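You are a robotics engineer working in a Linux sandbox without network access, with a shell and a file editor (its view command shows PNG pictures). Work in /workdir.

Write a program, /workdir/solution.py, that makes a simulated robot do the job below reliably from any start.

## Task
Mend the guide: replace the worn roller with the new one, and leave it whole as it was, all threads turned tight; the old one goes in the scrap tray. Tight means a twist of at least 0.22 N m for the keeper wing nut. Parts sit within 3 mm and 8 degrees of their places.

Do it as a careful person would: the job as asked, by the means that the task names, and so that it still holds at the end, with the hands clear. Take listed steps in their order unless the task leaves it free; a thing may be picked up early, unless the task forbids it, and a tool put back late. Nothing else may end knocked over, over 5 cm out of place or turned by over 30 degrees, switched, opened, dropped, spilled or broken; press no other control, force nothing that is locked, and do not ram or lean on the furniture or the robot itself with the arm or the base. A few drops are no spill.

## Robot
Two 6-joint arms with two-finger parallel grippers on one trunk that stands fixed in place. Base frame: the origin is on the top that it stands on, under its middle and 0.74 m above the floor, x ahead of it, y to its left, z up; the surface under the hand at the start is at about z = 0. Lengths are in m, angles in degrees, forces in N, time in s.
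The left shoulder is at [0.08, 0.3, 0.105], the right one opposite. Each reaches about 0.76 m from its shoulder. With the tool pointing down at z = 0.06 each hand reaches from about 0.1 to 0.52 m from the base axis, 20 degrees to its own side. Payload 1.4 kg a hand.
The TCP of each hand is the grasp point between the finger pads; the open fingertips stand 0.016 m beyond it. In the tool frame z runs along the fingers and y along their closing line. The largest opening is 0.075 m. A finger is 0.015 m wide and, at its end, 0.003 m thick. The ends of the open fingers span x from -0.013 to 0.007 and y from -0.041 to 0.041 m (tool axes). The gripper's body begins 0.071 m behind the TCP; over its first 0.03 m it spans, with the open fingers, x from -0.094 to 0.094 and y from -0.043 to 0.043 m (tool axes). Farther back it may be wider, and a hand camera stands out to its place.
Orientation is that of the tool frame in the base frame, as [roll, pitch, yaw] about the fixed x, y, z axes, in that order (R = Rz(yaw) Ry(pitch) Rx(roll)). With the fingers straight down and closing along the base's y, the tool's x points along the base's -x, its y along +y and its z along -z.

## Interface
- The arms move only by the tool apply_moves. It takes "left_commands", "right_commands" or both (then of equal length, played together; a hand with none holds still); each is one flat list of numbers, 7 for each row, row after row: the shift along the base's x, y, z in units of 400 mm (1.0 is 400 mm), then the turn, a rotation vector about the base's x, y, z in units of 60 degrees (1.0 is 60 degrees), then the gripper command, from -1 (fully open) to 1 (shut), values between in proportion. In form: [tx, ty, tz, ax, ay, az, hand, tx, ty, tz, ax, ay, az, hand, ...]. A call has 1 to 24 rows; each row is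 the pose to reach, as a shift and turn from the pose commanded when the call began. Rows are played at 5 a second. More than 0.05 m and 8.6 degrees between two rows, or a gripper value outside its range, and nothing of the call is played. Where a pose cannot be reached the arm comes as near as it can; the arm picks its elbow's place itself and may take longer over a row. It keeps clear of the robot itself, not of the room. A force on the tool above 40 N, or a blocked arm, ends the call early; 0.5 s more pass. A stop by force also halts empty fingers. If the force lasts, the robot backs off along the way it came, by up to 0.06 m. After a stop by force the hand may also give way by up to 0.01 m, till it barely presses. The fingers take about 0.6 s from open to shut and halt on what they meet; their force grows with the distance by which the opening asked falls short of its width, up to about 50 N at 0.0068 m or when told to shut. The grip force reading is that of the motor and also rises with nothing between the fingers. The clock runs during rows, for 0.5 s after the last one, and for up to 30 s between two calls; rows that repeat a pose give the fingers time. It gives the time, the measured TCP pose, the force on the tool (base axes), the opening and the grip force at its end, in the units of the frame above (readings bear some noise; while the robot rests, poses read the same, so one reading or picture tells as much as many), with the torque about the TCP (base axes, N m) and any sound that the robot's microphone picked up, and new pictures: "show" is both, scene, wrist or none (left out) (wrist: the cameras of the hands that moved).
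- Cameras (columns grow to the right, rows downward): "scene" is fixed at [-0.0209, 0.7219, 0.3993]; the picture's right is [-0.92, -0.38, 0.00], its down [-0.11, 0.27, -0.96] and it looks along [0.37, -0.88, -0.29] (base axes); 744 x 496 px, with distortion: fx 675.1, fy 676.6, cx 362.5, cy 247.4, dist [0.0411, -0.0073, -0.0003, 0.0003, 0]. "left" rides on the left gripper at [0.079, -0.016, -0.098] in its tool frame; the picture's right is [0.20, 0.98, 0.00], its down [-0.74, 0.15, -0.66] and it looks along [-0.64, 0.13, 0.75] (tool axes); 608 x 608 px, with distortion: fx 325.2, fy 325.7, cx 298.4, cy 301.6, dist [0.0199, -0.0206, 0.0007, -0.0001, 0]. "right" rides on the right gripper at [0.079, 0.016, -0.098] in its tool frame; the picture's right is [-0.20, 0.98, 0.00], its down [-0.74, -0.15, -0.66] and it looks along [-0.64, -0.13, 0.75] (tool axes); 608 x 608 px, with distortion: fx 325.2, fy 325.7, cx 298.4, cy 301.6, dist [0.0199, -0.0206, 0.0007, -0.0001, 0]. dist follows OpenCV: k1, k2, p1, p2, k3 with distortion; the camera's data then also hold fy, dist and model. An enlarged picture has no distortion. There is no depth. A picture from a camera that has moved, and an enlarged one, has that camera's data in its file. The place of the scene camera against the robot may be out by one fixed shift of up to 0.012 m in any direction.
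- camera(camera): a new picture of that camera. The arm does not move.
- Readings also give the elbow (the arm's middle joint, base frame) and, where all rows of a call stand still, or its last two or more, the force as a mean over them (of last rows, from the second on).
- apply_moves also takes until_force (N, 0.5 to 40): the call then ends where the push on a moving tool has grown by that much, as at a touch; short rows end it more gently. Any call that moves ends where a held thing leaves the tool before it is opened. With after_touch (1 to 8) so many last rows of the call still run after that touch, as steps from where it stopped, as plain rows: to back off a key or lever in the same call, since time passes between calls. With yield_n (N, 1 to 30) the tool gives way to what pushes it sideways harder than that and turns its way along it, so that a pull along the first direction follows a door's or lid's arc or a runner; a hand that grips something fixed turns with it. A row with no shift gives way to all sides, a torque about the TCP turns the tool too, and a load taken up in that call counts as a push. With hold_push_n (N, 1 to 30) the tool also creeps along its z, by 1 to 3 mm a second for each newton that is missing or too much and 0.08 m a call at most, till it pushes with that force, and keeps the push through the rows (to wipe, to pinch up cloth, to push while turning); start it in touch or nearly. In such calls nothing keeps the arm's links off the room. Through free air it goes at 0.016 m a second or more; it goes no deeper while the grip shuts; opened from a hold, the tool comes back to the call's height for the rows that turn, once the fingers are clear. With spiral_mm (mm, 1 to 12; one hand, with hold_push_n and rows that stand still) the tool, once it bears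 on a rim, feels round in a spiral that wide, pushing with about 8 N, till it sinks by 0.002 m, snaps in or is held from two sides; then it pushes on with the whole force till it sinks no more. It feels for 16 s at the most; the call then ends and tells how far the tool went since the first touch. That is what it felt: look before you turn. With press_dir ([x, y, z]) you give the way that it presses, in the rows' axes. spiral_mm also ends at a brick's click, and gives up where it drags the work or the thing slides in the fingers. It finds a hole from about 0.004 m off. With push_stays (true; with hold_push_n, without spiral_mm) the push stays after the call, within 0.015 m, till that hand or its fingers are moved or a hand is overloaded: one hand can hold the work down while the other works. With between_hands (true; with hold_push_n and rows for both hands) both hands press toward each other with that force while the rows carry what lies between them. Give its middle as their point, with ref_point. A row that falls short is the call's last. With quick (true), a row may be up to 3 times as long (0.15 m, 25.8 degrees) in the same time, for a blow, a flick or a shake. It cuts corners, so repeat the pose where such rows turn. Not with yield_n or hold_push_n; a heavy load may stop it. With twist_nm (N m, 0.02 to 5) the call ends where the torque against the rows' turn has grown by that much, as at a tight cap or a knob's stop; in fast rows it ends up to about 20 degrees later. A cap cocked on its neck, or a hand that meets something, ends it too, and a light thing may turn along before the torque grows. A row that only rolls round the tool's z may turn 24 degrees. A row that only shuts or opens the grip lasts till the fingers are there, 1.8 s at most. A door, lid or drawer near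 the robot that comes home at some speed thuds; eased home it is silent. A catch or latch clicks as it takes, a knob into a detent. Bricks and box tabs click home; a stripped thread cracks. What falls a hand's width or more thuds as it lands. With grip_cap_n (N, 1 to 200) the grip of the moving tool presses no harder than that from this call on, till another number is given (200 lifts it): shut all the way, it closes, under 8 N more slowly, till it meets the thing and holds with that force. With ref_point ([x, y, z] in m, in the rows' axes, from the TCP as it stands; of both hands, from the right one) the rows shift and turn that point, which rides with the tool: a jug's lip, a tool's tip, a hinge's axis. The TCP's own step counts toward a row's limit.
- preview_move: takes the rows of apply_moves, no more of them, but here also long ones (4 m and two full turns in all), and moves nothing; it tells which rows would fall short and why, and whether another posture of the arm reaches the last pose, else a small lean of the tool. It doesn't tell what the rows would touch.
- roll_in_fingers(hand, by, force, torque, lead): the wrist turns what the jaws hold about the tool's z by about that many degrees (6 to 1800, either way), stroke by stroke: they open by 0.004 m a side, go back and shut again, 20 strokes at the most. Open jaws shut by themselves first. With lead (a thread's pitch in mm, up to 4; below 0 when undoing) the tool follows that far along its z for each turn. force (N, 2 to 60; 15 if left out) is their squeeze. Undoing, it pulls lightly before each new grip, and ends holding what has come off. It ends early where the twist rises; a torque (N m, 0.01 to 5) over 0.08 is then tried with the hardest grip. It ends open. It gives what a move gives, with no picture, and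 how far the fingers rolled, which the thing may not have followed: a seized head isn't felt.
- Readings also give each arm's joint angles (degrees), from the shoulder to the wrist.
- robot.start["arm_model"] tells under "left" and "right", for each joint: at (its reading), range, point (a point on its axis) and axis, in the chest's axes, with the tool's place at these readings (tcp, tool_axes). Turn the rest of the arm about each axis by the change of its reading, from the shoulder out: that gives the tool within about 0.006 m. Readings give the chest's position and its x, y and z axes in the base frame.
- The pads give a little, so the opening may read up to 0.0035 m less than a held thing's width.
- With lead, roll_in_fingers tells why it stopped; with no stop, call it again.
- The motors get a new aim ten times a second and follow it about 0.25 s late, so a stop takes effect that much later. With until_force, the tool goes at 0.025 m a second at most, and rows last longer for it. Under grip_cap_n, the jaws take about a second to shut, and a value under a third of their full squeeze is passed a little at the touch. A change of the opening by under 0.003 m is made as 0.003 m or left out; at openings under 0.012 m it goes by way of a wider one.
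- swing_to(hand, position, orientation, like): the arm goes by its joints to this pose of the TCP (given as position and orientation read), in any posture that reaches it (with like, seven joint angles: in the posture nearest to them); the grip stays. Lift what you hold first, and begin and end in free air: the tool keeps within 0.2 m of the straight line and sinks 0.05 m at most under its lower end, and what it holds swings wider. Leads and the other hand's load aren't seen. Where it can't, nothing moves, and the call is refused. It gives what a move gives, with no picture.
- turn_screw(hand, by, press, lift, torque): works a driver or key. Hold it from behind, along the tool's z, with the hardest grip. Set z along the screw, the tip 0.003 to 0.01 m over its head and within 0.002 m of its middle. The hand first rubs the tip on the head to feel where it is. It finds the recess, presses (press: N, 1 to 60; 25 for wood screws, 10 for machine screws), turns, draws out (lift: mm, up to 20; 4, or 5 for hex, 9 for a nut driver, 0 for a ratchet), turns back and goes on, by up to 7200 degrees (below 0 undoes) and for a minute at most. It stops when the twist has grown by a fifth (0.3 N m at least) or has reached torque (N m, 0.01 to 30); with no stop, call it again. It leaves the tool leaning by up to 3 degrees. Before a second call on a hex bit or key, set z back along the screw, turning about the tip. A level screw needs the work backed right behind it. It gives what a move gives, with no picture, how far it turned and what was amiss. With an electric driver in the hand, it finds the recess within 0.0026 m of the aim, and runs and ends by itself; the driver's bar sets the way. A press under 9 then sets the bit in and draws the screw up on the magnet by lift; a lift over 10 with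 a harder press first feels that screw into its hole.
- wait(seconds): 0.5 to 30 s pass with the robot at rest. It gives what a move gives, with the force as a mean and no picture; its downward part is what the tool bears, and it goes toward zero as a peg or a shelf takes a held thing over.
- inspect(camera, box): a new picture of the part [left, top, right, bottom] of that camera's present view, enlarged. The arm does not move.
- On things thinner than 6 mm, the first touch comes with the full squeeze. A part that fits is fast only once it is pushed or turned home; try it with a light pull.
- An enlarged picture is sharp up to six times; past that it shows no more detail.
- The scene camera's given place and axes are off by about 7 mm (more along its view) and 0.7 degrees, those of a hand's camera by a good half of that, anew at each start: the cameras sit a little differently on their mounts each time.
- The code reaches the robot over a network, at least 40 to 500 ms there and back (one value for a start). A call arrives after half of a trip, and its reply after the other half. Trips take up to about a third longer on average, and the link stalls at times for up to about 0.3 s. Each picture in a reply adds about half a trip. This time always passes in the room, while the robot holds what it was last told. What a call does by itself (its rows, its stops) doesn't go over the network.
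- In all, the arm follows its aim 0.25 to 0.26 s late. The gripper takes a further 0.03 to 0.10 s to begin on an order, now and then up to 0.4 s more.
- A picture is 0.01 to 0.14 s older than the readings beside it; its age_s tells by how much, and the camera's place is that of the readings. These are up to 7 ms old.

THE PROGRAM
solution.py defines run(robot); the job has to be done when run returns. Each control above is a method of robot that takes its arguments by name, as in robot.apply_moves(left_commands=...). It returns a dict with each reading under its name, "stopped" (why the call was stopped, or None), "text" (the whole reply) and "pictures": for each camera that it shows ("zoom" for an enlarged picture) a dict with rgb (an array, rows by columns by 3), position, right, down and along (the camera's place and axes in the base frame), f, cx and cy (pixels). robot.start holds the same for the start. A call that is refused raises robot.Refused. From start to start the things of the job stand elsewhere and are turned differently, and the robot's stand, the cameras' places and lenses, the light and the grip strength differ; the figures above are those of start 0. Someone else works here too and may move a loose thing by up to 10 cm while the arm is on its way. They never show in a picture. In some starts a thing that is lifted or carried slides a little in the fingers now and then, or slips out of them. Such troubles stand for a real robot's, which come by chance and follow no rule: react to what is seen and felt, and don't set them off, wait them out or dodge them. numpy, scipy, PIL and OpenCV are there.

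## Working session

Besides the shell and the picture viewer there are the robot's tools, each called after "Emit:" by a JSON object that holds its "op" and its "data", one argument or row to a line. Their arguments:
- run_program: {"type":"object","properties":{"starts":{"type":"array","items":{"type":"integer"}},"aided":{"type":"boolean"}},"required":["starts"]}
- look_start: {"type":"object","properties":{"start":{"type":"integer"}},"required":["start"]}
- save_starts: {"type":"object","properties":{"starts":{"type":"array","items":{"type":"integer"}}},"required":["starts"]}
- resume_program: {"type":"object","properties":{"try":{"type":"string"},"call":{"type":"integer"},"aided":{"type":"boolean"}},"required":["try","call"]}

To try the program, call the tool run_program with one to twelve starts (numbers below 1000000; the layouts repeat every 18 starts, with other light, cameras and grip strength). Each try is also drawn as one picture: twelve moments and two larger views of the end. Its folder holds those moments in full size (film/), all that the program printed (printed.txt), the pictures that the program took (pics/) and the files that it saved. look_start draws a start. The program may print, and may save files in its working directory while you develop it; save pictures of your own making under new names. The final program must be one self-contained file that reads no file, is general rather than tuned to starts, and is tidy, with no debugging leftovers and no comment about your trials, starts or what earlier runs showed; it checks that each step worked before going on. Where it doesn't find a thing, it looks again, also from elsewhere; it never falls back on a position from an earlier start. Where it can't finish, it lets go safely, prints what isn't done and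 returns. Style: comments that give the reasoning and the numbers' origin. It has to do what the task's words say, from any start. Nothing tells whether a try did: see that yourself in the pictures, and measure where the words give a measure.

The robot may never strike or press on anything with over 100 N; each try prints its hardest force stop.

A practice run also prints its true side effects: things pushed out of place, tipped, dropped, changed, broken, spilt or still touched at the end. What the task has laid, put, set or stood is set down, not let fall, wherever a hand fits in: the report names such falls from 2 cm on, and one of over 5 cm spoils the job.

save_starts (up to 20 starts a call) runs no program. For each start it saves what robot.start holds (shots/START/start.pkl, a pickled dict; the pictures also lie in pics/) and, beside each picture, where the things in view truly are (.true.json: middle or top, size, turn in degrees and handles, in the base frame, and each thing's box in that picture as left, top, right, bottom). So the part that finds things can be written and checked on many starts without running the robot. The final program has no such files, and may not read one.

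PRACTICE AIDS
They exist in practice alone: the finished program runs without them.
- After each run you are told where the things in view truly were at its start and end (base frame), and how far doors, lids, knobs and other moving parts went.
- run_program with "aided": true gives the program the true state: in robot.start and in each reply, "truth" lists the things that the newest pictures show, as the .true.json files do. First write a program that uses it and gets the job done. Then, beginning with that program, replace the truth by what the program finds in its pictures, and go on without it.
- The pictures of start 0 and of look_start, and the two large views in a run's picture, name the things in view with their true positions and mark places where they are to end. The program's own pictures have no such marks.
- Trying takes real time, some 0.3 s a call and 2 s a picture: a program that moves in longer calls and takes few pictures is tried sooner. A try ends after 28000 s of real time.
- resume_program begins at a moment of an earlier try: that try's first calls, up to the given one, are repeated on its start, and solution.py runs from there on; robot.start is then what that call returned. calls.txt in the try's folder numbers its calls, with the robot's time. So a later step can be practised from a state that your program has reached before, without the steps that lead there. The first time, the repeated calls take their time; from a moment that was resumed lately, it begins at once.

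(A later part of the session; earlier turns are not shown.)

Emit:
{"op": "run_program", "data": {
  "starts": [0,3,6,9,1,2,4,11,13,14],
  "aided": true
}}

```text
start 0: the program ran to its end; ended at 493 s after 189 calls; force stops 0; side effects: none; picture: runs/016_start0/film.png
truly, at the start (base frame, m): bronze washer middle [0.34, 0.119, 0.026], turned -90.0 degrees; bronze washer middle [0.34, 0.031, 0.026], turned -90.0 degrees; bronze washer middle [0.34, 0.119, 0.078], turned -90.0 degrees; bronze washer middle [0.34, 0.031, 0.078], turned -90.0 degrees; new roller middle [0.253, -0.154, 0.032], turned -54.0 degrees; new roller middle [0.34, 0.031, 0.052], turned -90.0 degrees; keeper plate middle [0.34, 0.075, 0.088], turned -90.0 degrees; spacer collar middle [0.34, 0.119, 0.096], turned -90.0 degrees; spacer collar middle [0.34, 0.031, 0.096], turned -90.0 degrees; keeper wing nut middle [0.34, 0.119, 0.111], turned -90.0 degrees; keeper wing nut middle [0.34, 0.031, 0.111], turned -90.0 degrees; worn roller middle [0.34, 0.119, 0.052], turned -90.0 degrees; guide scrap top [0.4, -0.16, 0.014], turned -90.0 degrees; scrap tray middle [0.4, -0.16, 0.024], turned -90.0 degrees; guide bracket middle [0.345, 0.075, 0.062], turned -90.0 degrees; gate guide kitting board middle [0.325, 0.075, 0.008], turned -90.0 degrees
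truly, at the end (base frame, m): bronze washer middle [0.34, 0.119, 0.026], turned -90.0 degrees; bronze washer middle [0.34, 0.031, 0.026], turned -90.0 degrees; bronze washer middle [0.34, 0.119, 0.078], turned -90.0 degrees; bronze washer middle [0.34, 0.031, 0.078], turned -90.0 degrees; new roller middle [0.324, 0.271, 0.032], turned 27.0 degrees; new roller middle [0.34, 0.031, 0.052], turned -90.0 degrees; keeper plate middle [0.34, 0.075, 0.088], turned -90.0 degrees; spacer collar middle [0.34, 0.119, 0.096], turned -90.0 degrees; spacer collar middle [0.34, 0.031, 0.096], turned -90.0 degrees; keeper wing nut middle [0.34, 0.119, 0.111], turned -90.0 degrees; keeper wing nut middle [0.34, 0.031, 0.111], turned -90.0 degrees; worn roller middle [0.34, 0.119, 0.052], turned -90.0 degrees; guide scrap top [0.4, -0.16, 0.014], turned -90.0 degrees; guide bracket middle [0.345, 0.075, 0.062], turned -90.0 degrees; gate guide kitting board middle [0.325, 0.075, 0.008], turned -90.0 degrees; scrap tray middle [0.4, -0.16, 0.024], turned -90.0 degrees

start 3: the program ran to its end; ended at 576 s after 198 calls; force stops 0; side effects: none; picture: runs/016_start3/film.png
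truly, at the start (base frame, m): bronze washer middle [0.39, 0.169, 0.026], turned -90.0 degrees; bronze washer middle [0.39, 0.081, 0.026], turned -90.0 degrees; bronze washer middle [0.39, 0.169, 0.078], turned -90.0 degrees; bronze washer middle [0.39, 0.081, 0.078], turned -90.0 degrees; new roller middle [0.199, -0.087, 0.028], turned -127.0 degrees; new roller middle [0.39, 0.081, 0.052], turned -90.0 degrees; keeper plate middle [0.39, 0.125, 0.088], turned -90.0 degrees; spacer collar middle [0.39, 0.169, 0.096], turned -90.0 degrees; spacer collar middle [0.39, 0.081, 0.096], turned -90.0 degrees; keeper wing nut middle [0.39, 0.169, 0.111], turned -90.0 degrees; keeper wing nut middle [0.39, 0.081, 0.111], turned -90.0 degrees; worn roller middle [0.39, 0.169, 0.052], turned -90.0 degrees; guide scrap top [0.45, -0.11, 0.014], turned -90.0 degrees; guide bracket middle [0.395, 0.125, 0.062], turned -90.0 degrees; gate guide kitting board middle [0.375, 0.125, 0.008], turned -90.0 degrees; scrap tray middle [0.45, -0.11, 0.024], turned -90.0 degrees
truly, at the end (base frame, m): bronze washer middle [0.39, 0.17, 0.026], turned -90.0 degrees; bronze washer middle [0.39, 0.082, 0.026], turned -90.0 degrees; bronze washer middle [0.39, 0.17, 0.078], turned -90.0 degrees; bronze washer middle [0.39, 0.082, 0.078], turned -90.0 degrees; new roller middle [0.38, 0.319, 0.032], turned -162.0 degrees; new roller middle [0.39, 0.082, 0.052], turned -90.0 degrees; keeper plate middle [0.39, 0.126, 0.088], turned -90.0 degrees; spacer collar middle [0.39, 0.17, 0.096], turned -90.0 degrees; spacer collar middle [0.39, 0.082, 0.096], turned -90.0 degrees; keeper wing nut middle [0.39, 0.17, 0.111], turned -85.0 degrees; keeper wing nut middle [0.39, 0.082, 0.111],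 turned -90.0 degrees; worn roller middle [0.39, 0.17, 0.052], turned -90.0 degrees; guide scrap top [0.45, -0.11, 0.014], turned -90.0 degrees; guide bracket middle [0.395, 0.126, 0.062], turned -90.0 degrees; gate guide kitting board middle [0.375, 0.125, 0.008], turned -90.0 degrees; scrap tray middle [0.45, -0.11, 0.024], turned -90.0 degrees

start 6: the program ran to its end; ended at 559 s after 187 calls; force stops 0; side effects: none; picture: runs/016_start6/film.png
truly, at the start (base frame, m): new roller middle [0.268, -0.079, 0.032], turned 137.0 degrees; new roller middle [0.34, 0.031, 0.052], turned -90.0 degrees; keeper plate middle [0.34, 0.075, 0.088], turned -90.0 degrees; spacer collar middle [0.34, 0.119, 0.096], turned -90.0 degrees; spacer collar middle [0.34, 0.031, 0.096], turned -90.0 degrees; keeper wing nut middle [0.34, 0.119, 0.111], turned -90.0 degrees; keeper wing nut middle [0.34, 0.031, 0.111], turned -90.0 degrees; worn roller middle [0.34, 0.119, 0.052], turned -90.0 degrees; guide scrap top [0.4, -0.16, 0.014], turned -90.0 degrees; scrap tray middle [0.4, -0.16, 0.024], turned -90.0 degrees; guide bracket middle [0.345, 0.075, 0.062], turned -90.0 degrees; gate guide kitting board middle [0.325, 0.075, 0.008], turned -90.0 degrees; guide leaflet middle [0.59, 0.075, 0.133], turned -90.0 degrees; green work t-shirt middle [0.293, 0.642, 0.044], its own corners (two of the hem, then the upper outer ends) [[0.387, 0.65, 0.003], [0.283, 0.624, 0.002], [0.374, 0.771, 0.012], [0.362, 0.583, 0.001]], the middle of its top edge [0.183, 0.674, 0.005], 12% lying open
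truly, at the end (base frame, m): bronze washer middle [0.34, 0.119, 0.078], turned -90.0 degrees; new roller middle [0.327, 0.268, 0.032], turned 140.0 degrees; new roller middle [0.34, 0.031, 0.052], turned -90.0 degrees; keeper plate middle [0.34, 0.075, 0.088], turned -90.0 degrees; spacer collar middle [0.34, 0.119, 0.096], turned -90.0 degrees; spacer collar middle [0.34, 0.031, 0.096], turned -90.0 degrees; keeper wing nut middle [0.34, 0.119, 0.111], turned -90.0 degrees; keeper wing nut middle [0.34, 0.031, 0.111], turned -90.0 degrees; worn roller middle [0.34, 0.119, 0.052], turned -90.0 degrees; guide scrap top [0.4, -0.16, 0.014], turned -90.0 degrees; guide bracket middle [0.345, 0.075, 0.062], turned -90.0 degrees; gate guide kitting board middle [0.325, 0.075, 0.008], turned -90.0 degrees; scrap tray middle [0.4, -0.16, 0.024], turned -90.0 degrees; guide leaflet middle [0.59, 0.075, 0.133], turned -90.0 degrees; green work t-shirt middle [0.293, 0.642, 0.044], its own corners (two of the hem, then the upper outer ends) [[0.387, 0.65, 0.003], [0.283, 0.624, 0.002], [0.374, 0.771, 0.012], [0.362, 0.583, 0.001]], the middle of its top edge [0.183, 0.674, 0.005], 12% lying open

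start 9: the program ran to its end; ended at 580 s after 222 calls; force stops 0; side effects: none; picture: runs/016_start9/film.png
truly, at the start (base frame, m): new roller middle [0.219, -0.147, 0.032], turned 142.0 degrees; new roller middle [0.34, -0.019, 0.052], turned -90.0 degrees; keeper plate middle [0.34, 0.025, 0.088], turned -90.0 degrees; spacer collar middle [0.34, 0.069, 0.096], turned -90.0 degrees; spacer collar middle [0.34, -0.019, 0.096], turned -90.0 degrees; keeper wing nut middle [0.34, 0.069, 0.111], turned -90.0 degrees; keeper wing nut middle [0.34, -0.019, 0.111], turned -90.0 degrees; worn roller middle [0.34, 0.069, 0.052], turned -90.0 degrees; guide scrap top [0.4, -0.21, 0.014], turned -90.0 degrees; scrap tray middle [0.4, -0.21, 0.024], turned -90.0 degrees; guide bracket middle [0.345, 0.025, 0.062], turned -90.0 degrees; gate guide kitting board middle [0.325, 0.025, 0.008], turned -90.0 degrees; green work t-shirt middle [0.293, 0.592, 0.044], its own corners (two of the hem, then the upper outer ends) [[0.387, 0.6, 0.003], [0.283, 0.574, 0.002], [0.374, 0.721, 0.012], [0.362, 0.533, 0.001]], the middle of its top edge [0.183, 0.624, 0.005], 12% lying open; guide leaflet middle [0.59, 0.025, 0.133], turned -90.0 degrees
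truly, at the end (base frame, m): bronze washer middle [0.34, 0.069, 0.078], turned -90.0 degrees; new roller middle [0.326, 0.217, 0.032], turned 167.0 degrees; new roller middle [0.34, -0.019, 0.052], turned -90.0 degrees; keeper plate middle [0.34, 0.025, 0.088], turned -90.0 degrees; spacer collar middle [0.34, 0.069, 0.096], turned -90.0 degrees; spacer collar middle [0.34, -0.019, 0.096], turned -90.0 degrees; keeper wing nut middle [0.34, 0.069, 0.111], turned -98.0 degrees; keeper wing nut middle [0.34, -0.019, 0.111], turned -90.0 degrees; worn roller middle [0.34, 0.069, 0.052], turned -90.0 degrees; guide scrap top [0.4, -0.21, 0.014], turned -90.0 degrees; scrap tray middle [0.4, -0.21, 0.024], turned -90.0 degrees; guide bracket middle [0.345, 0.025, 0.062], turned -90.0 degrees; gate guide kitting board middle [0.325, 0.025, 0.008], turned -90.0 degrees; guide leaflet middle [0.59, 0.025, 0.133], turned -90.0 degrees; green work t-shirt middle [0.293, 0.592, 0.044], its own corners (two of the hem, then the upper outer ends) [[0.387, 0.6, 0.003], [0.283, 0.574, 0.002], [0.374, 0.721, 0.012], [0.362, 0.533, 0.001]], the middle of its top edge [0.183, 0.624, 0.005], 12% lying open
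Noticed that the arm did not get to where it was sent.
Noticed that the new roller slipped out of the fingers.

start 1: the program ran to its end; ended at 805 s after 259 calls; force stops 0; side effects: none; picture: runs/016_start1/film.png
truly, at the start (base frame, m): new roller middle [0.235, -0.2, 0.032], turned 125.0 degrees; new roller middle [0.39, -0.019, 0.052], turned -90.0 degrees; keeper plate middle [0.39, 0.025, 0.088], turned -90.0 degrees; spacer collar middle [0.39, 0.069, 0.096], turned -90.0 degrees; spacer collar middle [0.39, -0.019, 0.096], turned -90.0 degrees; keeper wing nut middle [0.39, 0.069, 0.111], turned -90.0 degrees; keeper wing nut middle [0.39, -0.019, 0.111], turned -90.0 degrees; worn roller middle [0.39, 0.069, 0.052], turned -90.0 degrees; guide scrap top [0.373, -0.201, 0.014], turned 6.0 degrees; scrap tray middle [0.373, -0.201, 0.024], turned 6.0 degrees; guide bracket middle [0.395, 0.025, 0.062], turned -90.0 degrees; gate guide kitting board middle [0.375, 0.025, 0.008], turned -90.0 degrees; green work t-shirt middle [0.343, 0.592, 0.044], its own corners (two of the hem, then the upper outer ends) [[0.437, 0.6, 0.003], [0.333, 0.574, 0.002], [0.424, 0.721, 0.012], [0.412, 0.533, 0.001]], the middle of its top edge [0.233, 0.624, 0.005], 12% lying open; guide leaflet middle [0.648, 0.039, 0.133], turned -89.0 degrees
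truly, at the end (base frame, m): bronze washer middle [0.39, 0.069, 0.078], turned -90.0 degrees; new roller middle [0.235, -0.2, 0.032], turned 125.0 degrees; new roller middle [0.39, -0.019, 0.052], turned -90.0 degrees; keeper plate middle [0.39, 0.025, 0.088], turned -90.0 degrees; spacer collar middle [0.319, 0.248, 0.014], turned 134.0 degrees; spacer collar middle [0.39, -0.019, 0.096], turned -90.0 degrees; keeper wing nut middle [0.378, 0.217, 0.021], turned 166.0 degrees; keeper wing nut middle [0.39, -0.019, 0.111], turned -90.0 degrees; worn roller middle [0.39, 0.069, 0.052], turned -90.0 degrees; guide scrap top [0.373, -0.201, 0.014], turned 6.0 degrees; scrap tray middle [0.373, -0.201, 0.024], turned 6.0 degrees; gate guide kitting board middle [0.375, 0.025, 0.008], turned -90.0 degrees; guide bracket middle [0.395, 0.025, 0.062], turned -90.0 degrees; green work t-shirt middle [0.343, 0.592, 0.044], its own corners (two of the hem, then the upper outer ends) [[0.437, 0.6, 0.003], [0.333, 0.574, 0.002], [0.424, 0.721, 0.012], [0.412, 0.533, 0.001]], the middle of its top edge [0.233, 0.624, 0.005], 12% lying open; guide leaflet middle [0.648, 0.039, 0.133], turned -89.0 degrees

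start 2: the program ran to its end; ended at 1017 s after 351 calls; force stops 0; side effects: none; picture: runs/016_start2/film.png
truly, at the start (base frame, m): bronze washer middle [0.34, 0.069, 0.026], turned -90.0 degrees; bronze washer middle [0.34, 0.069, 0.078], turned -90.0 degrees; new roller middle [0.265, -0.232, 0.032], turned 66.0 degrees; new roller middle [0.34, -0.019, 0.052], turned -90.0 degrees; keeper plate middle [0.34, 0.025, 0.088], turned -90.0 degrees; spacer collar middle [0.34, 0.069, 0.096], turned -90.0 degrees; spacer collar middle [0.34, -0.019, 0.096], turned -90.0 degrees; keeper wing nut middle [0.34, 0.069, 0.111], turned -90.0 degrees; keeper wing nut middle [0.34, -0.019, 0.111], turned -90.0 degrees; worn roller middle [0.34, 0.069, 0.052], turned -90.0 degrees; guide scrap top [0.4, -0.21, 0.014], turned -90.0 degrees; scrap tray middle [0.4, -0.21, 0.024], turned -90.0 degrees; guide bracket middle [0.345, 0.025, 0.062], turned -90.0 degrees; gate guide kitting board middle [0.325, 0.025, 0.008], turned -90.0 degrees; green work t-shirt middle [0.293, 0.592, 0.044], its own corners (two of the hem, then the upper outer ends) [[0.387, 0.6, 0.003], [0.283, 0.574, 0.002], [0.374, 0.721, 0.012], [0.362, 0.533, 0.001]], the middle of its top edge [0.183, 0.624, 0.005], 12% lying open; guide leaflet middle [0.59, 0.025, 0.133], turned -90.0 degrees
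truly, at the end (base frame, m): bronze washer middle [0.34, 0.069, 0.026], turned -90.0 degrees; bronze washer middle [0.34, -0.019, 0.026], turned -90.0 degrees; bronze washer middle [0.34, 0.069, 0.078], turned -95.0 degrees; new roller middle [0.265, -0.232, 0.032], turned 66.0 degrees; new roller middle [0.34, -0.019, 0.052], turned -90.0 degrees; keeper plate middle [0.34, 0.025, 0.088], turned -90.0 degrees; spacer collar middle [0.34, 0.069, 0.096], turned -90.0 degrees; keeper wing nut middle [0.232, 0.25, 0.018], turned 105.0 degrees; worn roller middle [0.341, 0.069, 0.052], turned -95.0 degrees; guide scrap top [0.4, -0.21, 0.014], turned -90.0 degrees; scrap tray middle [0.4, -0.21, 0.024], turned -90.0 degrees; guide bracket middle [0.345, 0.025, 0.062], turned -90.0 degrees; gate guide kitting board middle [0.325, 0.025, 0.008], turned -90.0 degrees; green work t-shirt middle [0.293, 0.592, 0.044], its own corners (two of the hem, then the upper outer ends) [[0.387, 0.6, 0.003], [0.283, 0.574, 0.002], [0.374, 0.721, 0.012], [0.362, 0.533, 0.001]], the middle of its top edge [0.183, 0.624, 0.005], 12% lying open; guide leaflet middle [0.59, 0.025, 0.133], turned -90.0 degrees
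Noticed that the fingers missed the wing nut.
Noticed that the fingers missed the wing nut.
Noticed that the fingers missed the wing nut.
Noticed that the fingers missed the wing nut.
Noticed that the fingers missed the wing nut.
Noticed that there is no way to take hold of the wing nut.
Noticed that there is no way to take hold of the wing nut.
Noticed that there is no way to take hold of the wing nut.
Noticed that there is no way to take hold of the wing nut.
Noticed that the fingers missed the wing nut.
Noticed that the fingers missed the wing nut.
Not done 7 regain

start 4: the program ran to its end; ended at 708 s after 244 calls; force stops 0; side effects: none; picture: runs/016_start4/film.png
truly, at the start (base frame, m): new roller middle [0.221, -0.152, 0.032], turned -36.0 degrees; new roller middle [0.34, 0.031, 0.052], turned -90.0 degrees; keeper plate middle [0.34, 0.075, 0.088], turned -90.0 degrees; spacer collar middle [0.34, 0.119, 0.096], turned -90.0 degrees; spacer collar middle [0.34, 0.031, 0.096], turned -90.0 degrees; keeper wing nut middle [0.34, 0.119, 0.111], turned -90.0 degrees; keeper wing nut middle [0.34, 0.031, 0.111], turned -90.0 degrees; worn roller middle [0.34, 0.119, 0.052], turned -90.0 degrees; guide scrap top [0.4, -0.16, 0.014], turned -90.0 degrees; scrap tray middle [0.4, -0.16, 0.024], turned -90.0 degrees; guide bracket middle [0.345, 0.075, 0.062], turned -90.0 degrees; gate guide kitting board middle [0.325, 0.075, 0.008], turned -90.0 degrees; guide leaflet middle [0.593, 0.059, 0.133], turned -91.0 degrees; green work t-shirt middle [0.293, 0.642, 0.044], its own corners (two of the hem, then the upper outer ends) [[0.387, 0.65, 0.003], [0.283, 0.624, 0.002], [0.374, 0.771, 0.012], [0.362, 0.583, 0.001]], the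 middle of its top edge [0.183, 0.674, 0.005], 12% lying open
truly, at the end (base frame, m): bronze washer middle [0.34, 0.119, 0.078], turned -90.0 degrees; new roller middle [0.221, -0.152, 0.032], turned -36.0 degrees; new roller middle [0.34, 0.031, 0.052], turned -90.0 degrees; keeper plate middle [0.34, 0.075, 0.088], turned -90.0 degrees; spacer collar middle [0.325, 0.344, 0.014], turned 77.0 degrees; spacer collar middle [0.34, 0.031, 0.096], turned -90.0 degrees; keeper wing nut middle [0.323, 0.27, 0.021], turned 173.0 degrees; keeper wing nut middle [0.34, 0.031, 0.111], turned -90.0 degrees; worn roller middle [0.34, 0.119, 0.052], turned -90.0 degrees; guide scrap top [0.4, -0.16, 0.014], turned -90.0 degrees; scrap tray middle [0.4, -0.16, 0.024], turned -90.0 degrees; gate guide kitting board middle [0.325, 0.075, 0.008], turned -90.0 degrees; guide bracket middle [0.345, 0.075, 0.062], turned -90.0 degrees; green work t-shirt middle [0.293, 0.642, 0.044], its own corners (two of the hem, then the upper outer ends) [[0.387, 0.65, 0.003], [0.283, 0.624, 0.002], [0.374, 0.771, 0.012], [0.362, 0.583, 0.001]], the middle of its top edge [0.183, 0.674, 0.005], 12% lying open; guide leaflet middle [0.593, 0.059, 0.133], turned -91.0 degrees
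Noticed that the wing nut slipped out of the fingers.
Noticed that the arm did not get to where it was sent.

start 11: the program ran to its end; ended at 694 s after 232 calls; force stops 0; side effects: none; picture: runs/016_start11/film.png
truly, at the start (base frame, m): new roller middle [0.24, -0.05, 0.032], turned -141.0 degrees; new roller middle [0.39, 0.031, 0.052], turned -90.0 degrees; keeper plate middle [0.39, 0.075, 0.088], turned -90.0 degrees; spacer collar middle [0.39, 0.119, 0.096], turned -90.0 degrees; spacer collar middle [0.39, 0.031, 0.096], turned -90.0 degrees; keeper wing nut middle [0.39, 0.119, 0.111], turned -90.0 degrees; keeper wing nut middle [0.39, 0.031, 0.111], turned -90.0 degrees; worn roller middle [0.39, 0.119, 0.052], turned -90.0 degrees; guide scrap top [0.45, -0.16, 0.014], turned -90.0 degrees; scrap tray middle [0.45, -0.16, 0.024], turned -90.0 degrees; guide bracket middle [0.395, 0.075, 0.062], turned -90.0 degrees; gate guide kitting board middle [0.375, 0.075, 0.008], turned -90.0 degrees; green work t-shirt middle [0.343, 0.642, 0.044], its own corners (two of the hem, then the upper outer ends) [[0.437, 0.65, 0.003], [0.333, 0.624, 0.002], [0.424, 0.771, 0.012], [0.412, 0.583, 0.001]], the middle of its top edge [0.233, 0.674, 0.005], 12% lying open; guide leaflet middle [0.644, 0.003, 0.133], turned -91.0 degrees
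truly, at the end (base frame, m): bronze washer middle [0.39, 0.119, 0.078], turned -90.0 degrees; new roller middle [0.24, -0.05, 0.032], turned -141.0 degrees; new roller middle [0.39, 0.031, 0.052], turned -90.0 degrees; keeper plate middle [0.39, 0.075, 0.088], turned -90.0 degrees; spacer collar middle [0.298, 0.269, 0.014], turned 44.0 degrees; spacer collar middle [0.39, 0.031, 0.096], turned -90.0 degrees; keeper wing nut middle [0.375, 0.269, 0.021], turned 175.0 degrees; keeper wing nut middle [0.39, 0.031, 0.111], turned -90.0 degrees; worn roller middle [0.39, 0.119, 0.052], turned -90.0 degrees; guide scrap top [0.45, -0.16, 0.014], turned -90.0 degrees; scrap tray middle [0.45, -0.16, 0.024], turned -90.0 degrees; gate guide kitting board middle [0.375, 0.075, 0.008], turned -90.0 degrees; guide bracket middle [0.395, 0.075, 0.062], turned -90.0 degrees; green work t-shirt middle [0.343, 0.642, 0.044], its own corners (two of the hem, then the upper outer ends) [[0.437, 0.65, 0.003], [0.333, 0.624, 0.002], [0.424, 0.771, 0.012], [0.412, 0.583, 0.001]], the middle of its top edge [0.233, 0.674, 0.005], 12% lying open; guide leaflet middle [0.644, 0.003, 0.133], turned -91.0 degrees
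Noticed that the arm did not get to where it was sent.
Noticed that the arm did not get to where it was sent.
Noticed that the arm did not get to where it was sent.
Noticed that the arm did not get to where it was sent.

start 13: the program ran to its end; ended at 609 s after 232 calls; force stops 0; side effects: none; picture: runs/016_start13/film.png
truly, at the start (base frame, m): bronze washer middle [0.39, 0.219, 0.026], turned -90.0 degrees; bronze washer middle [0.39, 0.131, 0.026], turned -90.0 degrees; bronze washer middle [0.39, 0.219, 0.078], turned -90.0 degrees; bronze washer middle [0.39, 0.131, 0.078], turned -90.0 degrees; new roller middle [0.26, -0.01, 0.032], turned -99.0 degrees; new roller middle [0.39, 0.131, 0.052], turned -90.0 degrees; keeper plate middle [0.39, 0.175, 0.088], turned -90.0 degrees; spacer collar middle [0.39, 0.219, 0.096], turned -90.0 degrees; spacer collar middle [0.39, 0.131, 0.096], turned -90.0 degrees; keeper wing nut middle [0.39, 0.219, 0.111], turned -90.0 degrees; keeper wing nut middle [0.39, 0.131, 0.111], turned -90.0 degrees; worn roller middle [0.39, 0.219, 0.052], turned -90.0 degrees; guide scrap top [0.45, -0.06, 0.014], turned -90.0 degrees; guide bracket middle [0.395, 0.175, 0.062], turned -90.0 degrees; gate guide kitting board middle [0.375, 0.175, 0.008], turned -90.0 degrees; scrap tray middle [0.45, -0.06, 0.024], turned -90.0 degrees
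truly, at the end (base frame, m): bronze washer middle [0.39, 0.219, 0.026], turned -90.0 degrees; bronze washer middle [0.39, 0.131, 0.026], turned -90.0 degrees; bronze washer middle [0.39, 0.219, 0.078], turned -90.0 degrees; bronze washer middle [0.39, 0.131, 0.078], turned -90.0 degrees; new roller middle [0.26, -0.01, 0.032], turned -99.0 degrees; new roller middle [0.39, 0.131, 0.052], turned -90.0 degrees; keeper plate middle [0.39, 0.175, 0.088], turned -90.0 degrees; spacer collar middle [0.332, 0.429, 0.014], turned 138.0 degrees; spacer collar middle [0.39, 0.131, 0.096], turned -90.0 degrees; keeper wing nut middle [0.376, 0.369, 0.021], turned -168.0 degrees; keeper wing nut middle [0.39, 0.131, 0.111], turned -90.0 degrees; worn roller middle [0.39, 0.219, 0.052], turned -90.0 degrees; guide scrap top [0.45, -0.06, 0.014], turned -90.0 degrees; gate guide kitting board middle [0.375, 0.175, 0.008], turned -90.0 degrees; scrap tray middle [0.45, -0.06, 0.024], turned -90.0 degrees; guide bracket middle [0.395, 0.175, 0.062], turned -90.0 degrees

start 14: the program ran to its end; ended at 703 s after 260 calls; force stops 0; side effects: none; picture: runs/016_start14/film.png
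truly, at the start (base frame, m): bronze washer middle [0.34, 0.119, 0.026], turned -90.0 degrees; bronze washer middle [0.34, 0.031, 0.026], turned -90.0 degrees; bronze washer middle [0.34, 0.119, 0.078], turned -90.0 degrees; bronze washer middle [0.34, 0.031, 0.078], turned -90.0 degrees; new roller middle [0.34, 0.031, 0.052], turned -90.0 degrees; keeper plate middle [0.34, 0.075, 0.088], turned -90.0 degrees; spacer collar middle [0.34, 0.119, 0.096], turned -90.0 degrees; spacer collar middle [0.34, 0.031, 0.096], turned -90.0 degrees; keeper wing nut middle [0.34, 0.119, 0.111], turned -90.0 degrees; keeper wing nut middle [0.34, 0.031, 0.111], turned -90.0 degrees; worn roller middle [0.34, 0.119, 0.052], turned -90.0 degrees; guide scrap top [0.4, -0.16, 0.014], turned -90.0 degrees; scrap tray middle [0.4, -0.16, 0.024], turned -90.0 degrees; guide bracket middle [0.345, 0.075, 0.062], turned -90.0 degrees; gate guide kitting board middle [0.325, 0.075, 0.008], turned -90.0 degrees; guide leaflet middle [0.596, 0.082, 0.133], turned -91.0 degrees
truly, at the end (base frame, m): bronze washer middle [0.34, 0.119, 0.026], turned -90.0 degrees; bronze washer middle [0.34, 0.031, 0.026], turned -90.0 degrees; bronze washer middle [0.34, 0.119, 0.078], turned -90.0 degrees; bronze washer middle [0.34, 0.031, 0.078], turned -90.0 degrees; new roller middle [0.202, -0.101, 0.032], turned -17.0 degrees; new roller middle [0.34, 0.031, 0.052], turned -90.0 degrees; keeper plate middle [0.34, 0.075, 0.088], turned -90.0 degrees; spacer collar middle [0.34, 0.119, 0.096], turned -90.0 degrees; spacer collar middle [0.34, 0.031, 0.096], turned -90.0 degrees; keeper wing nut middle [0.342, 0.226, 0.018], turned -158.0 degrees; keeper wing nut middle [0.34, 0.031, 0.111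], turned -90.0 degrees; worn roller middle [0.34, 0.119, 0.052], turned -90.0 degrees; guide scrap top [0.4, -0.16, 0.014], turned -90.0 degrees; scrap tray middle [0.4, -0.16, 0.024], turned -90.0 degrees; guide bracket middle [0.345, 0.075, 0.062], turned -90.0 degrees; gate guide kitting board middle [0.325, 0.075, 0.008], turned -90.0 degrees
Noticed that the wing nut slipped out of the fingers.
Noticed that the arm did not get to where it was sent.
Noticed that there is no way to take hold of the wing nut.
Noticed that there is no way to take hold of the wing nut.
Noticed that there is no way to take hold of the wing nut.
Noticed that there is no way to take hold of the wing nut.
Noticed that there is no way to take hold of the wing nut.
Noticed that there is no way to take hold of the wing nut.
Not done 9 regain
```

```bash
cd /workdir; for s in 0 3 6 9 1 2 4 11 13 14; do echo "--- $s"; grep -v "so far" runs/016_start$s/log.txt | grep -E "TOPPLE|TURN_UP|REGAINED|PRINT|^=== [0-9]+ (regain)" | sed -E 's/^ +//; s/Noticed that //' | awk '/^===/{printf "\n  "; next} /^TURN_UP/{printf "TU "; next} /^TOPPLE/{next} /^REGAINED/{printf "OK "; next} {printf "<%s> ", substr($0,7,22)}'; echo; done; grep -h "! call" runs/016_start*/log.txt | grep -v "so far" | cut -c1-260 | head -30
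```

```text
--- 0

  TU OK 
  TU OK 
  TU OK 
  TU OK 
  TU OK 
--- 3

  TU OK 
  TU OK 
  TU OK 
  TU OK 
  TU OK 
--- 6

  TU OK 
  TU OK 
  TU OK 
  TU OK 
  TU OK 
--- 9

  TU OK 
  TU OK 
  TU <the arm did not get to> TU OK <the new roller slipped> TU 
  TU OK 
  TU OK 
--- 1

  OK 
  OK 
  OK 
  OK 
  OK 
  OK 
  OK 
--- 2

  OK 
  TU <the fingers missed the> <the fingers missed the> <the fingers missed the> <the fingers missed the> <the fingers missed the> OK 
  TU <there is no way to tak> <there is no way to tak> <there is no way to tak> <there is no way to tak> <the fingers missed the> <the fingers missed the> <Not done 7 regain> 
--- 4

  OK 
  TU <the wing nut slipped o> OK 
  OK <the arm did not get to> 
  OK 
  OK 
  OK 
  OK 
--- 11

  OK 
  OK <the arm did not get to> <the arm did not get to> <the arm did not get to> <the arm did not get to> 
  OK 
  OK 
  OK 
  OK 
  OK 
--- 13

  OK 
  OK 
  OK 
  OK 
  OK 
  OK 
  OK 
--- 14

  OK 
  OK 
  TU TU <the wing nut slipped o> TU <the arm did not get to> TU OK 
  <there is no way to tak> <there is no way to tak> <there is no way to tak> <there is no way to tak> <there is no way to tak> <there is no way to tak> <Not done 9 regain> 
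   ! call 137 None ['the left forearm leant on something, up to 11 N']
   ! call 138 None ['the left forearm leant on something, up to 7 N']
   ! call 139 None ['the left forearm leant on something, up to 11 N']
   ! call 140 None ['the left forearm leant on something, up to 16 N']
   ! call 141 None ['the left forearm leant on something, up to 17 N']
   ! call 143 None ['the left forearm leant on something, up to 21 N']
   ! call 144 None ['the left forearm leant on something, up to 19 N']
   ! call 145 None ['the left forearm leant on something, up to 13 N']
   ! call 147 None ['the left forearm leant on something, up to 4 N']
   ! call 174 None ['the left forearm leant on something, up to 5 N']
   ! call 236 None ['the left forearm leant on something, up to 5 N']
   ! call 129 stopped in row 8 (left hand): the arm was blocked; the commanded pose is now the measured one ['the left forearm leant on something, up to 36 N', 'stopped in row 8 (left hand): the arm was blocked; the commanded pose is now the measured one']
   ! call 130 None ['the left forearm leant on something, up to 18 N']
   ! call 131 stopped in row 3 (left hand): the arm was blocked (forearm on something outside); the commanded pose is now the measured one ['the left forearm leant on something, up to 45 N', 'stopped in row 3 (left hand): the arm was blocked (forearm on someth
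   ! call 132 stopped in row 24 (left hand): the arm was blocked (forearm on something outside); the commanded pose is now the measured one ['the left forearm leant on something, up to 20 N', 'stopped in row 24 (left hand): the arm was blocked (forearm on some
   ! call 133 stopped in row 24 (left hand): the arm was blocked (forearm on something outside); the commanded pose is now the measured one ['the left forearm leant on something, up to 30 N', 'stopped in row 24 (left hand): the arm was blocked (forearm on some
   ! call 148 stopped in row 3 (left hand): the held thing left the tool; the commanded pose is now the measured one ['stopped in row 3 (left hand): the held thing left the tool; the commanded pose is now the measured one']
   ! call 169 stopped in row 16 (left hand): the arm was blocked (forearm on something outside); the commanded pose is now the measured one ['the left forearm leant on something, up to 12 N', 'stopped in row 16 (left hand): the arm was blocked (forearm on some
   ! call 170 None ['the left forearm leant on something, up to 12 N']
   ! call 171 None ['the left forearm leant on something, up to 9 N']
   ! call 172 None ['the left forearm leant on something, up to 11 N']
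   ! call 173 None ['the left forearm leant on something, up to 13 N']
   ! call 175 None ['the left forearm leant on something, up to 25 N']
   ! call 176 None ['the left forearm leant on something, up to 19 N']
   ! call 177 None ['the left forearm leant on something, up to 11 N']
   ! call 179 None ['the left forearm leant on something, up to 7 N']
   ! call 224 None ['left hand out of reach, approached as far as the arm can: row 21 (row 21: joint 4 at its end (1 is at the shoulder); short by 0.003 m and 8.0 degrees)']
   ! call 226 None ['left hand out of reach, approached as far as the arm can: row 1 (row 1: joint 4 at its end (1 is at the shoulder); short by 0.0 m and 4.0 degrees)']
   ! call 171 None ['the left forearm leant on something, up to 12 N']
   ! call 172 None ['the left forearm leant on something, up to 10 N']
```

```bash
cd /workdir && grep -c "leant" runs/016_start*/log.txt runs/015_start*/log.txt | grep -v ":0"; for s in 0 3 6 9 2 4 11 14; do echo "--- $s"; grep -v "so far" runs/016_start$s/log.txt | grep -A1 "leant" | grep -v "^--" | awk '/! call/{match($0,/up to [0-9]+ N/); f=substr($0,RSTART,RLENGTH); next} {sub(/^ +/,""); print f, substr($0,1,90)}' | head -9; done
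```

```text
runs/016_start0/log.txt:10
runs/016_start1/log.txt:1
runs/016_start11/log.txt:5
runs/016_start14/log.txt:9
runs/016_start3/log.txt:9
runs/016_start4/log.txt:1
runs/016_start9/log.txt:4
runs/015_start9/log.txt:1
--- 0
up to 7 N settle tip [-16.9 222.3 49.6] miss [13.2 -8.8 -0.5 | -3.6 -4.1 0.3] #138 t 369 F [0.7, 0.5
up to 11 N settle tip [-16.4 223.9 52.1] miss [13.7 -7.1 2.0 | -2.5 -4.5 0.2] #139 t 372 F [1.8, -0.4
up to 16 N settle tip [-16.0 223.8 51.4] miss [14.1 -7.2 1.3 | -2.6 -4.6 -0.0] #140 t 376 F [1.0, 0.1
up to 17 N settle tip [-17.0 224.0 51.9] miss [13.1 -7.0 1.8 | -2.5 -4.1 0.1] #141 t 379 F [1.7, 0.1,
up to 21 N slide tip [-25.9 224.0 48.6] miss [5.7 -6.7 19.3 | -1.5 -3.2 -1.0] #143 t 382 F [-0.8, 1.0
up to 19 N let_go rows 1 yaw -87.7 lag [2.0 -2.6 3.1 | -0.5 -0.7 -0.3] #144 t 383 F [1.6, -0.5, 1.3] 
up to 13 N slide tip [-28.9 224.1 60.4] miss [-5.1 2.8 -8.7 | 1.3 2.2 -0.1] #145 t 385 F [0.7, -0.6, 
up to 4 N settle tip [-42.2 212.2 51.6] miss [-20.4 -1.5 -17.4 | 0.4 5.5 -0.4] #148 t 394 F [0.1, 0.
up to 5 N slide tip [-39.1 203.4 37.9] miss [4.7 -3.0 7.2 | -1.2 -2.0 -0.0] #174 t 463 F [-0.2, 0.9,
--- 3
up to 10 N settle tip [-78.4 188.8 49.6] miss [12.0 -11.5 0.5 | -2.1 -3.7 -1.4] #172 t 506 F [0.4, -1
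up to 14 N settle tip [-79.6 189.3 49.7] miss [10.9 -10.9 0.5 | -2.0 -3.4 -1.1] #173 t 510 F [-0.6, -
up to 18 N settle tip [-80.0 189.9 49.3] miss [10.5 -10.3 0.1 | -2.0 -3.5 -1.0] #174 t 513 F [-1.1, -
up to 20 N settle tip [-79.7 190.9 49.2] miss [10.8 -9.4 0.0 | -2.0 -3.6 -1.0] #175 t 516 F [-1.2, -2
up to 30 N slide tip [-79.7 190.5 39.8] miss [11.1 -9.4 13.4 | -2.5 -4.7 -0.8] #177 t 520 F [-1.6, -0
up to 28 N let_go rows 1 yaw -85.0 lag [1.7 -1.2 3.3 | -0.4 -0.8 0.0] #178 t 521 F [-0.3, -2.6, 2.4] 
up to 24 N slide tip [-85.7 193.7 56.8] miss [-7.8 4.4 -12.4 | 1.5 3.0 0.0] #179 t 525 F [-0.4, -1.8,
up to 7 N settle tip [-100.1 192.0 51.7] miss [-22.2 8.4 -18.2 | -0.0 6.2 2.4] #182 t 534 F [0.1, -0
--- 6
--- 9
up to 12 N settle tip [-21.9 223.2 63.8] miss [-6.1 6.9 14.4 | 1.7 2.0 0.4] #115 t 319 F [-0.4, 4.1, 
up to 26 N slide tip [-23.0 220.5 57.7] miss [-6.5 4.7 30.5 | 1.3 0.9 0.2] #117 t 322 F [-2.3, 9.4, 4
up to 22 N let_go rows 1 yaw -82.2 lag [-0.8 0.9 2.3 | 0.3 0.3 -0.0] #118 t 323 F [-2.5, 8.4, -3.7] M
up to 18 N slide tip [-22.7 219.5 54.6] miss [1.1 -1.9 -13.8 | -2.0 -2.9 -1.3] #119 t 325 F [1.4, 1.7
--- 2
--- 4
up to 12 N settle tip [-43.9 198.9 69.5] miss [1.1 18.9 8.2 | 48.7 -57.0 74.7] #157 t 460 F [0.9, -2.
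--- 11
up to 36 N settle tip [16.1 165.2 106.8] miss [31.1 0.2 44.6 | 51.7 -63.9 84.4] #129 t 381 F [0.0, 0.
up to 45 N settle tip [-12.3 171.0 112.7] miss [32.7 6.0 50.2 | 38.8 -80.3 102.4] #131 t 389 F [-0.1,
up to 20 N settle tip [0.2 166.0 111.3] miss [30.2 1.0 49.1 | 41.3 -76.7 96.2] #132 t 395 F [-0.1, 1.
up to 30 N settle tip [-14.1 179.9 104.3] miss [30.9 -0.1 44.0 | 43.1 -79.8 77.7] #133 t 401 F [-0.3,
--- 14
up to 12 N settle tip [-62.0 225.5 44.0] miss [-1.9 -4.1 6.7 | -10.3 0.4 0.2] #169 t 438 F [1.0, -1.4
up to 12 N settle tip [-54.3 205.3 36.1] miss [5.4 -10.0 -1.4 | -2.5 -1.4 -1.1] #170 t 442 F [-0.5, -
up to 9 N settle tip [-53.6 206.2 37.0] miss [6.1 -9.1 -0.5 | -2.1 -2.1 -0.8] #171 t 446 F [-0.1, -1
up to 11 N settle tip [-53.4 207.0 39.0] miss [6.3 -8.3 1.5 | -1.5 -1.8 -0.8] #172 t 449 F [-0.4, -1.
up to 13 N settle tip [-52.3 207.0 37.8] miss [7.4 -8.3 0.3 | -1.7 -2.3 -0.8] #173 t 452 F [-1.9, -2.
up to 25 N slide tip [-50.4 204.7 28.9] miss [9.6 -10.6 12.6 | -2.5 -4.1 -0.9] #175 t 456 F [-2.4, -0
up to 19 N let_go rows 1 yaw -93.6 lag [0.4 -0.6 1.8 | -0.6 -0.5 -0.1] #176 t 456 F [-0.5, -1.2, 1.8]
up to 11 N slide tip [-52.5 206.0 35.4] miss [-2.6 2.0 -10.4 | 0.8 1.1 0.2] #177 t 459 F [0.4, -2.5, 
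up to 7 N settle tip [-67.9 208.6 29.5] miss [-19.5 10.6 -16.3 | 0.6 4.4 2.0] #180 t 467 F [-0.5, 0.
```

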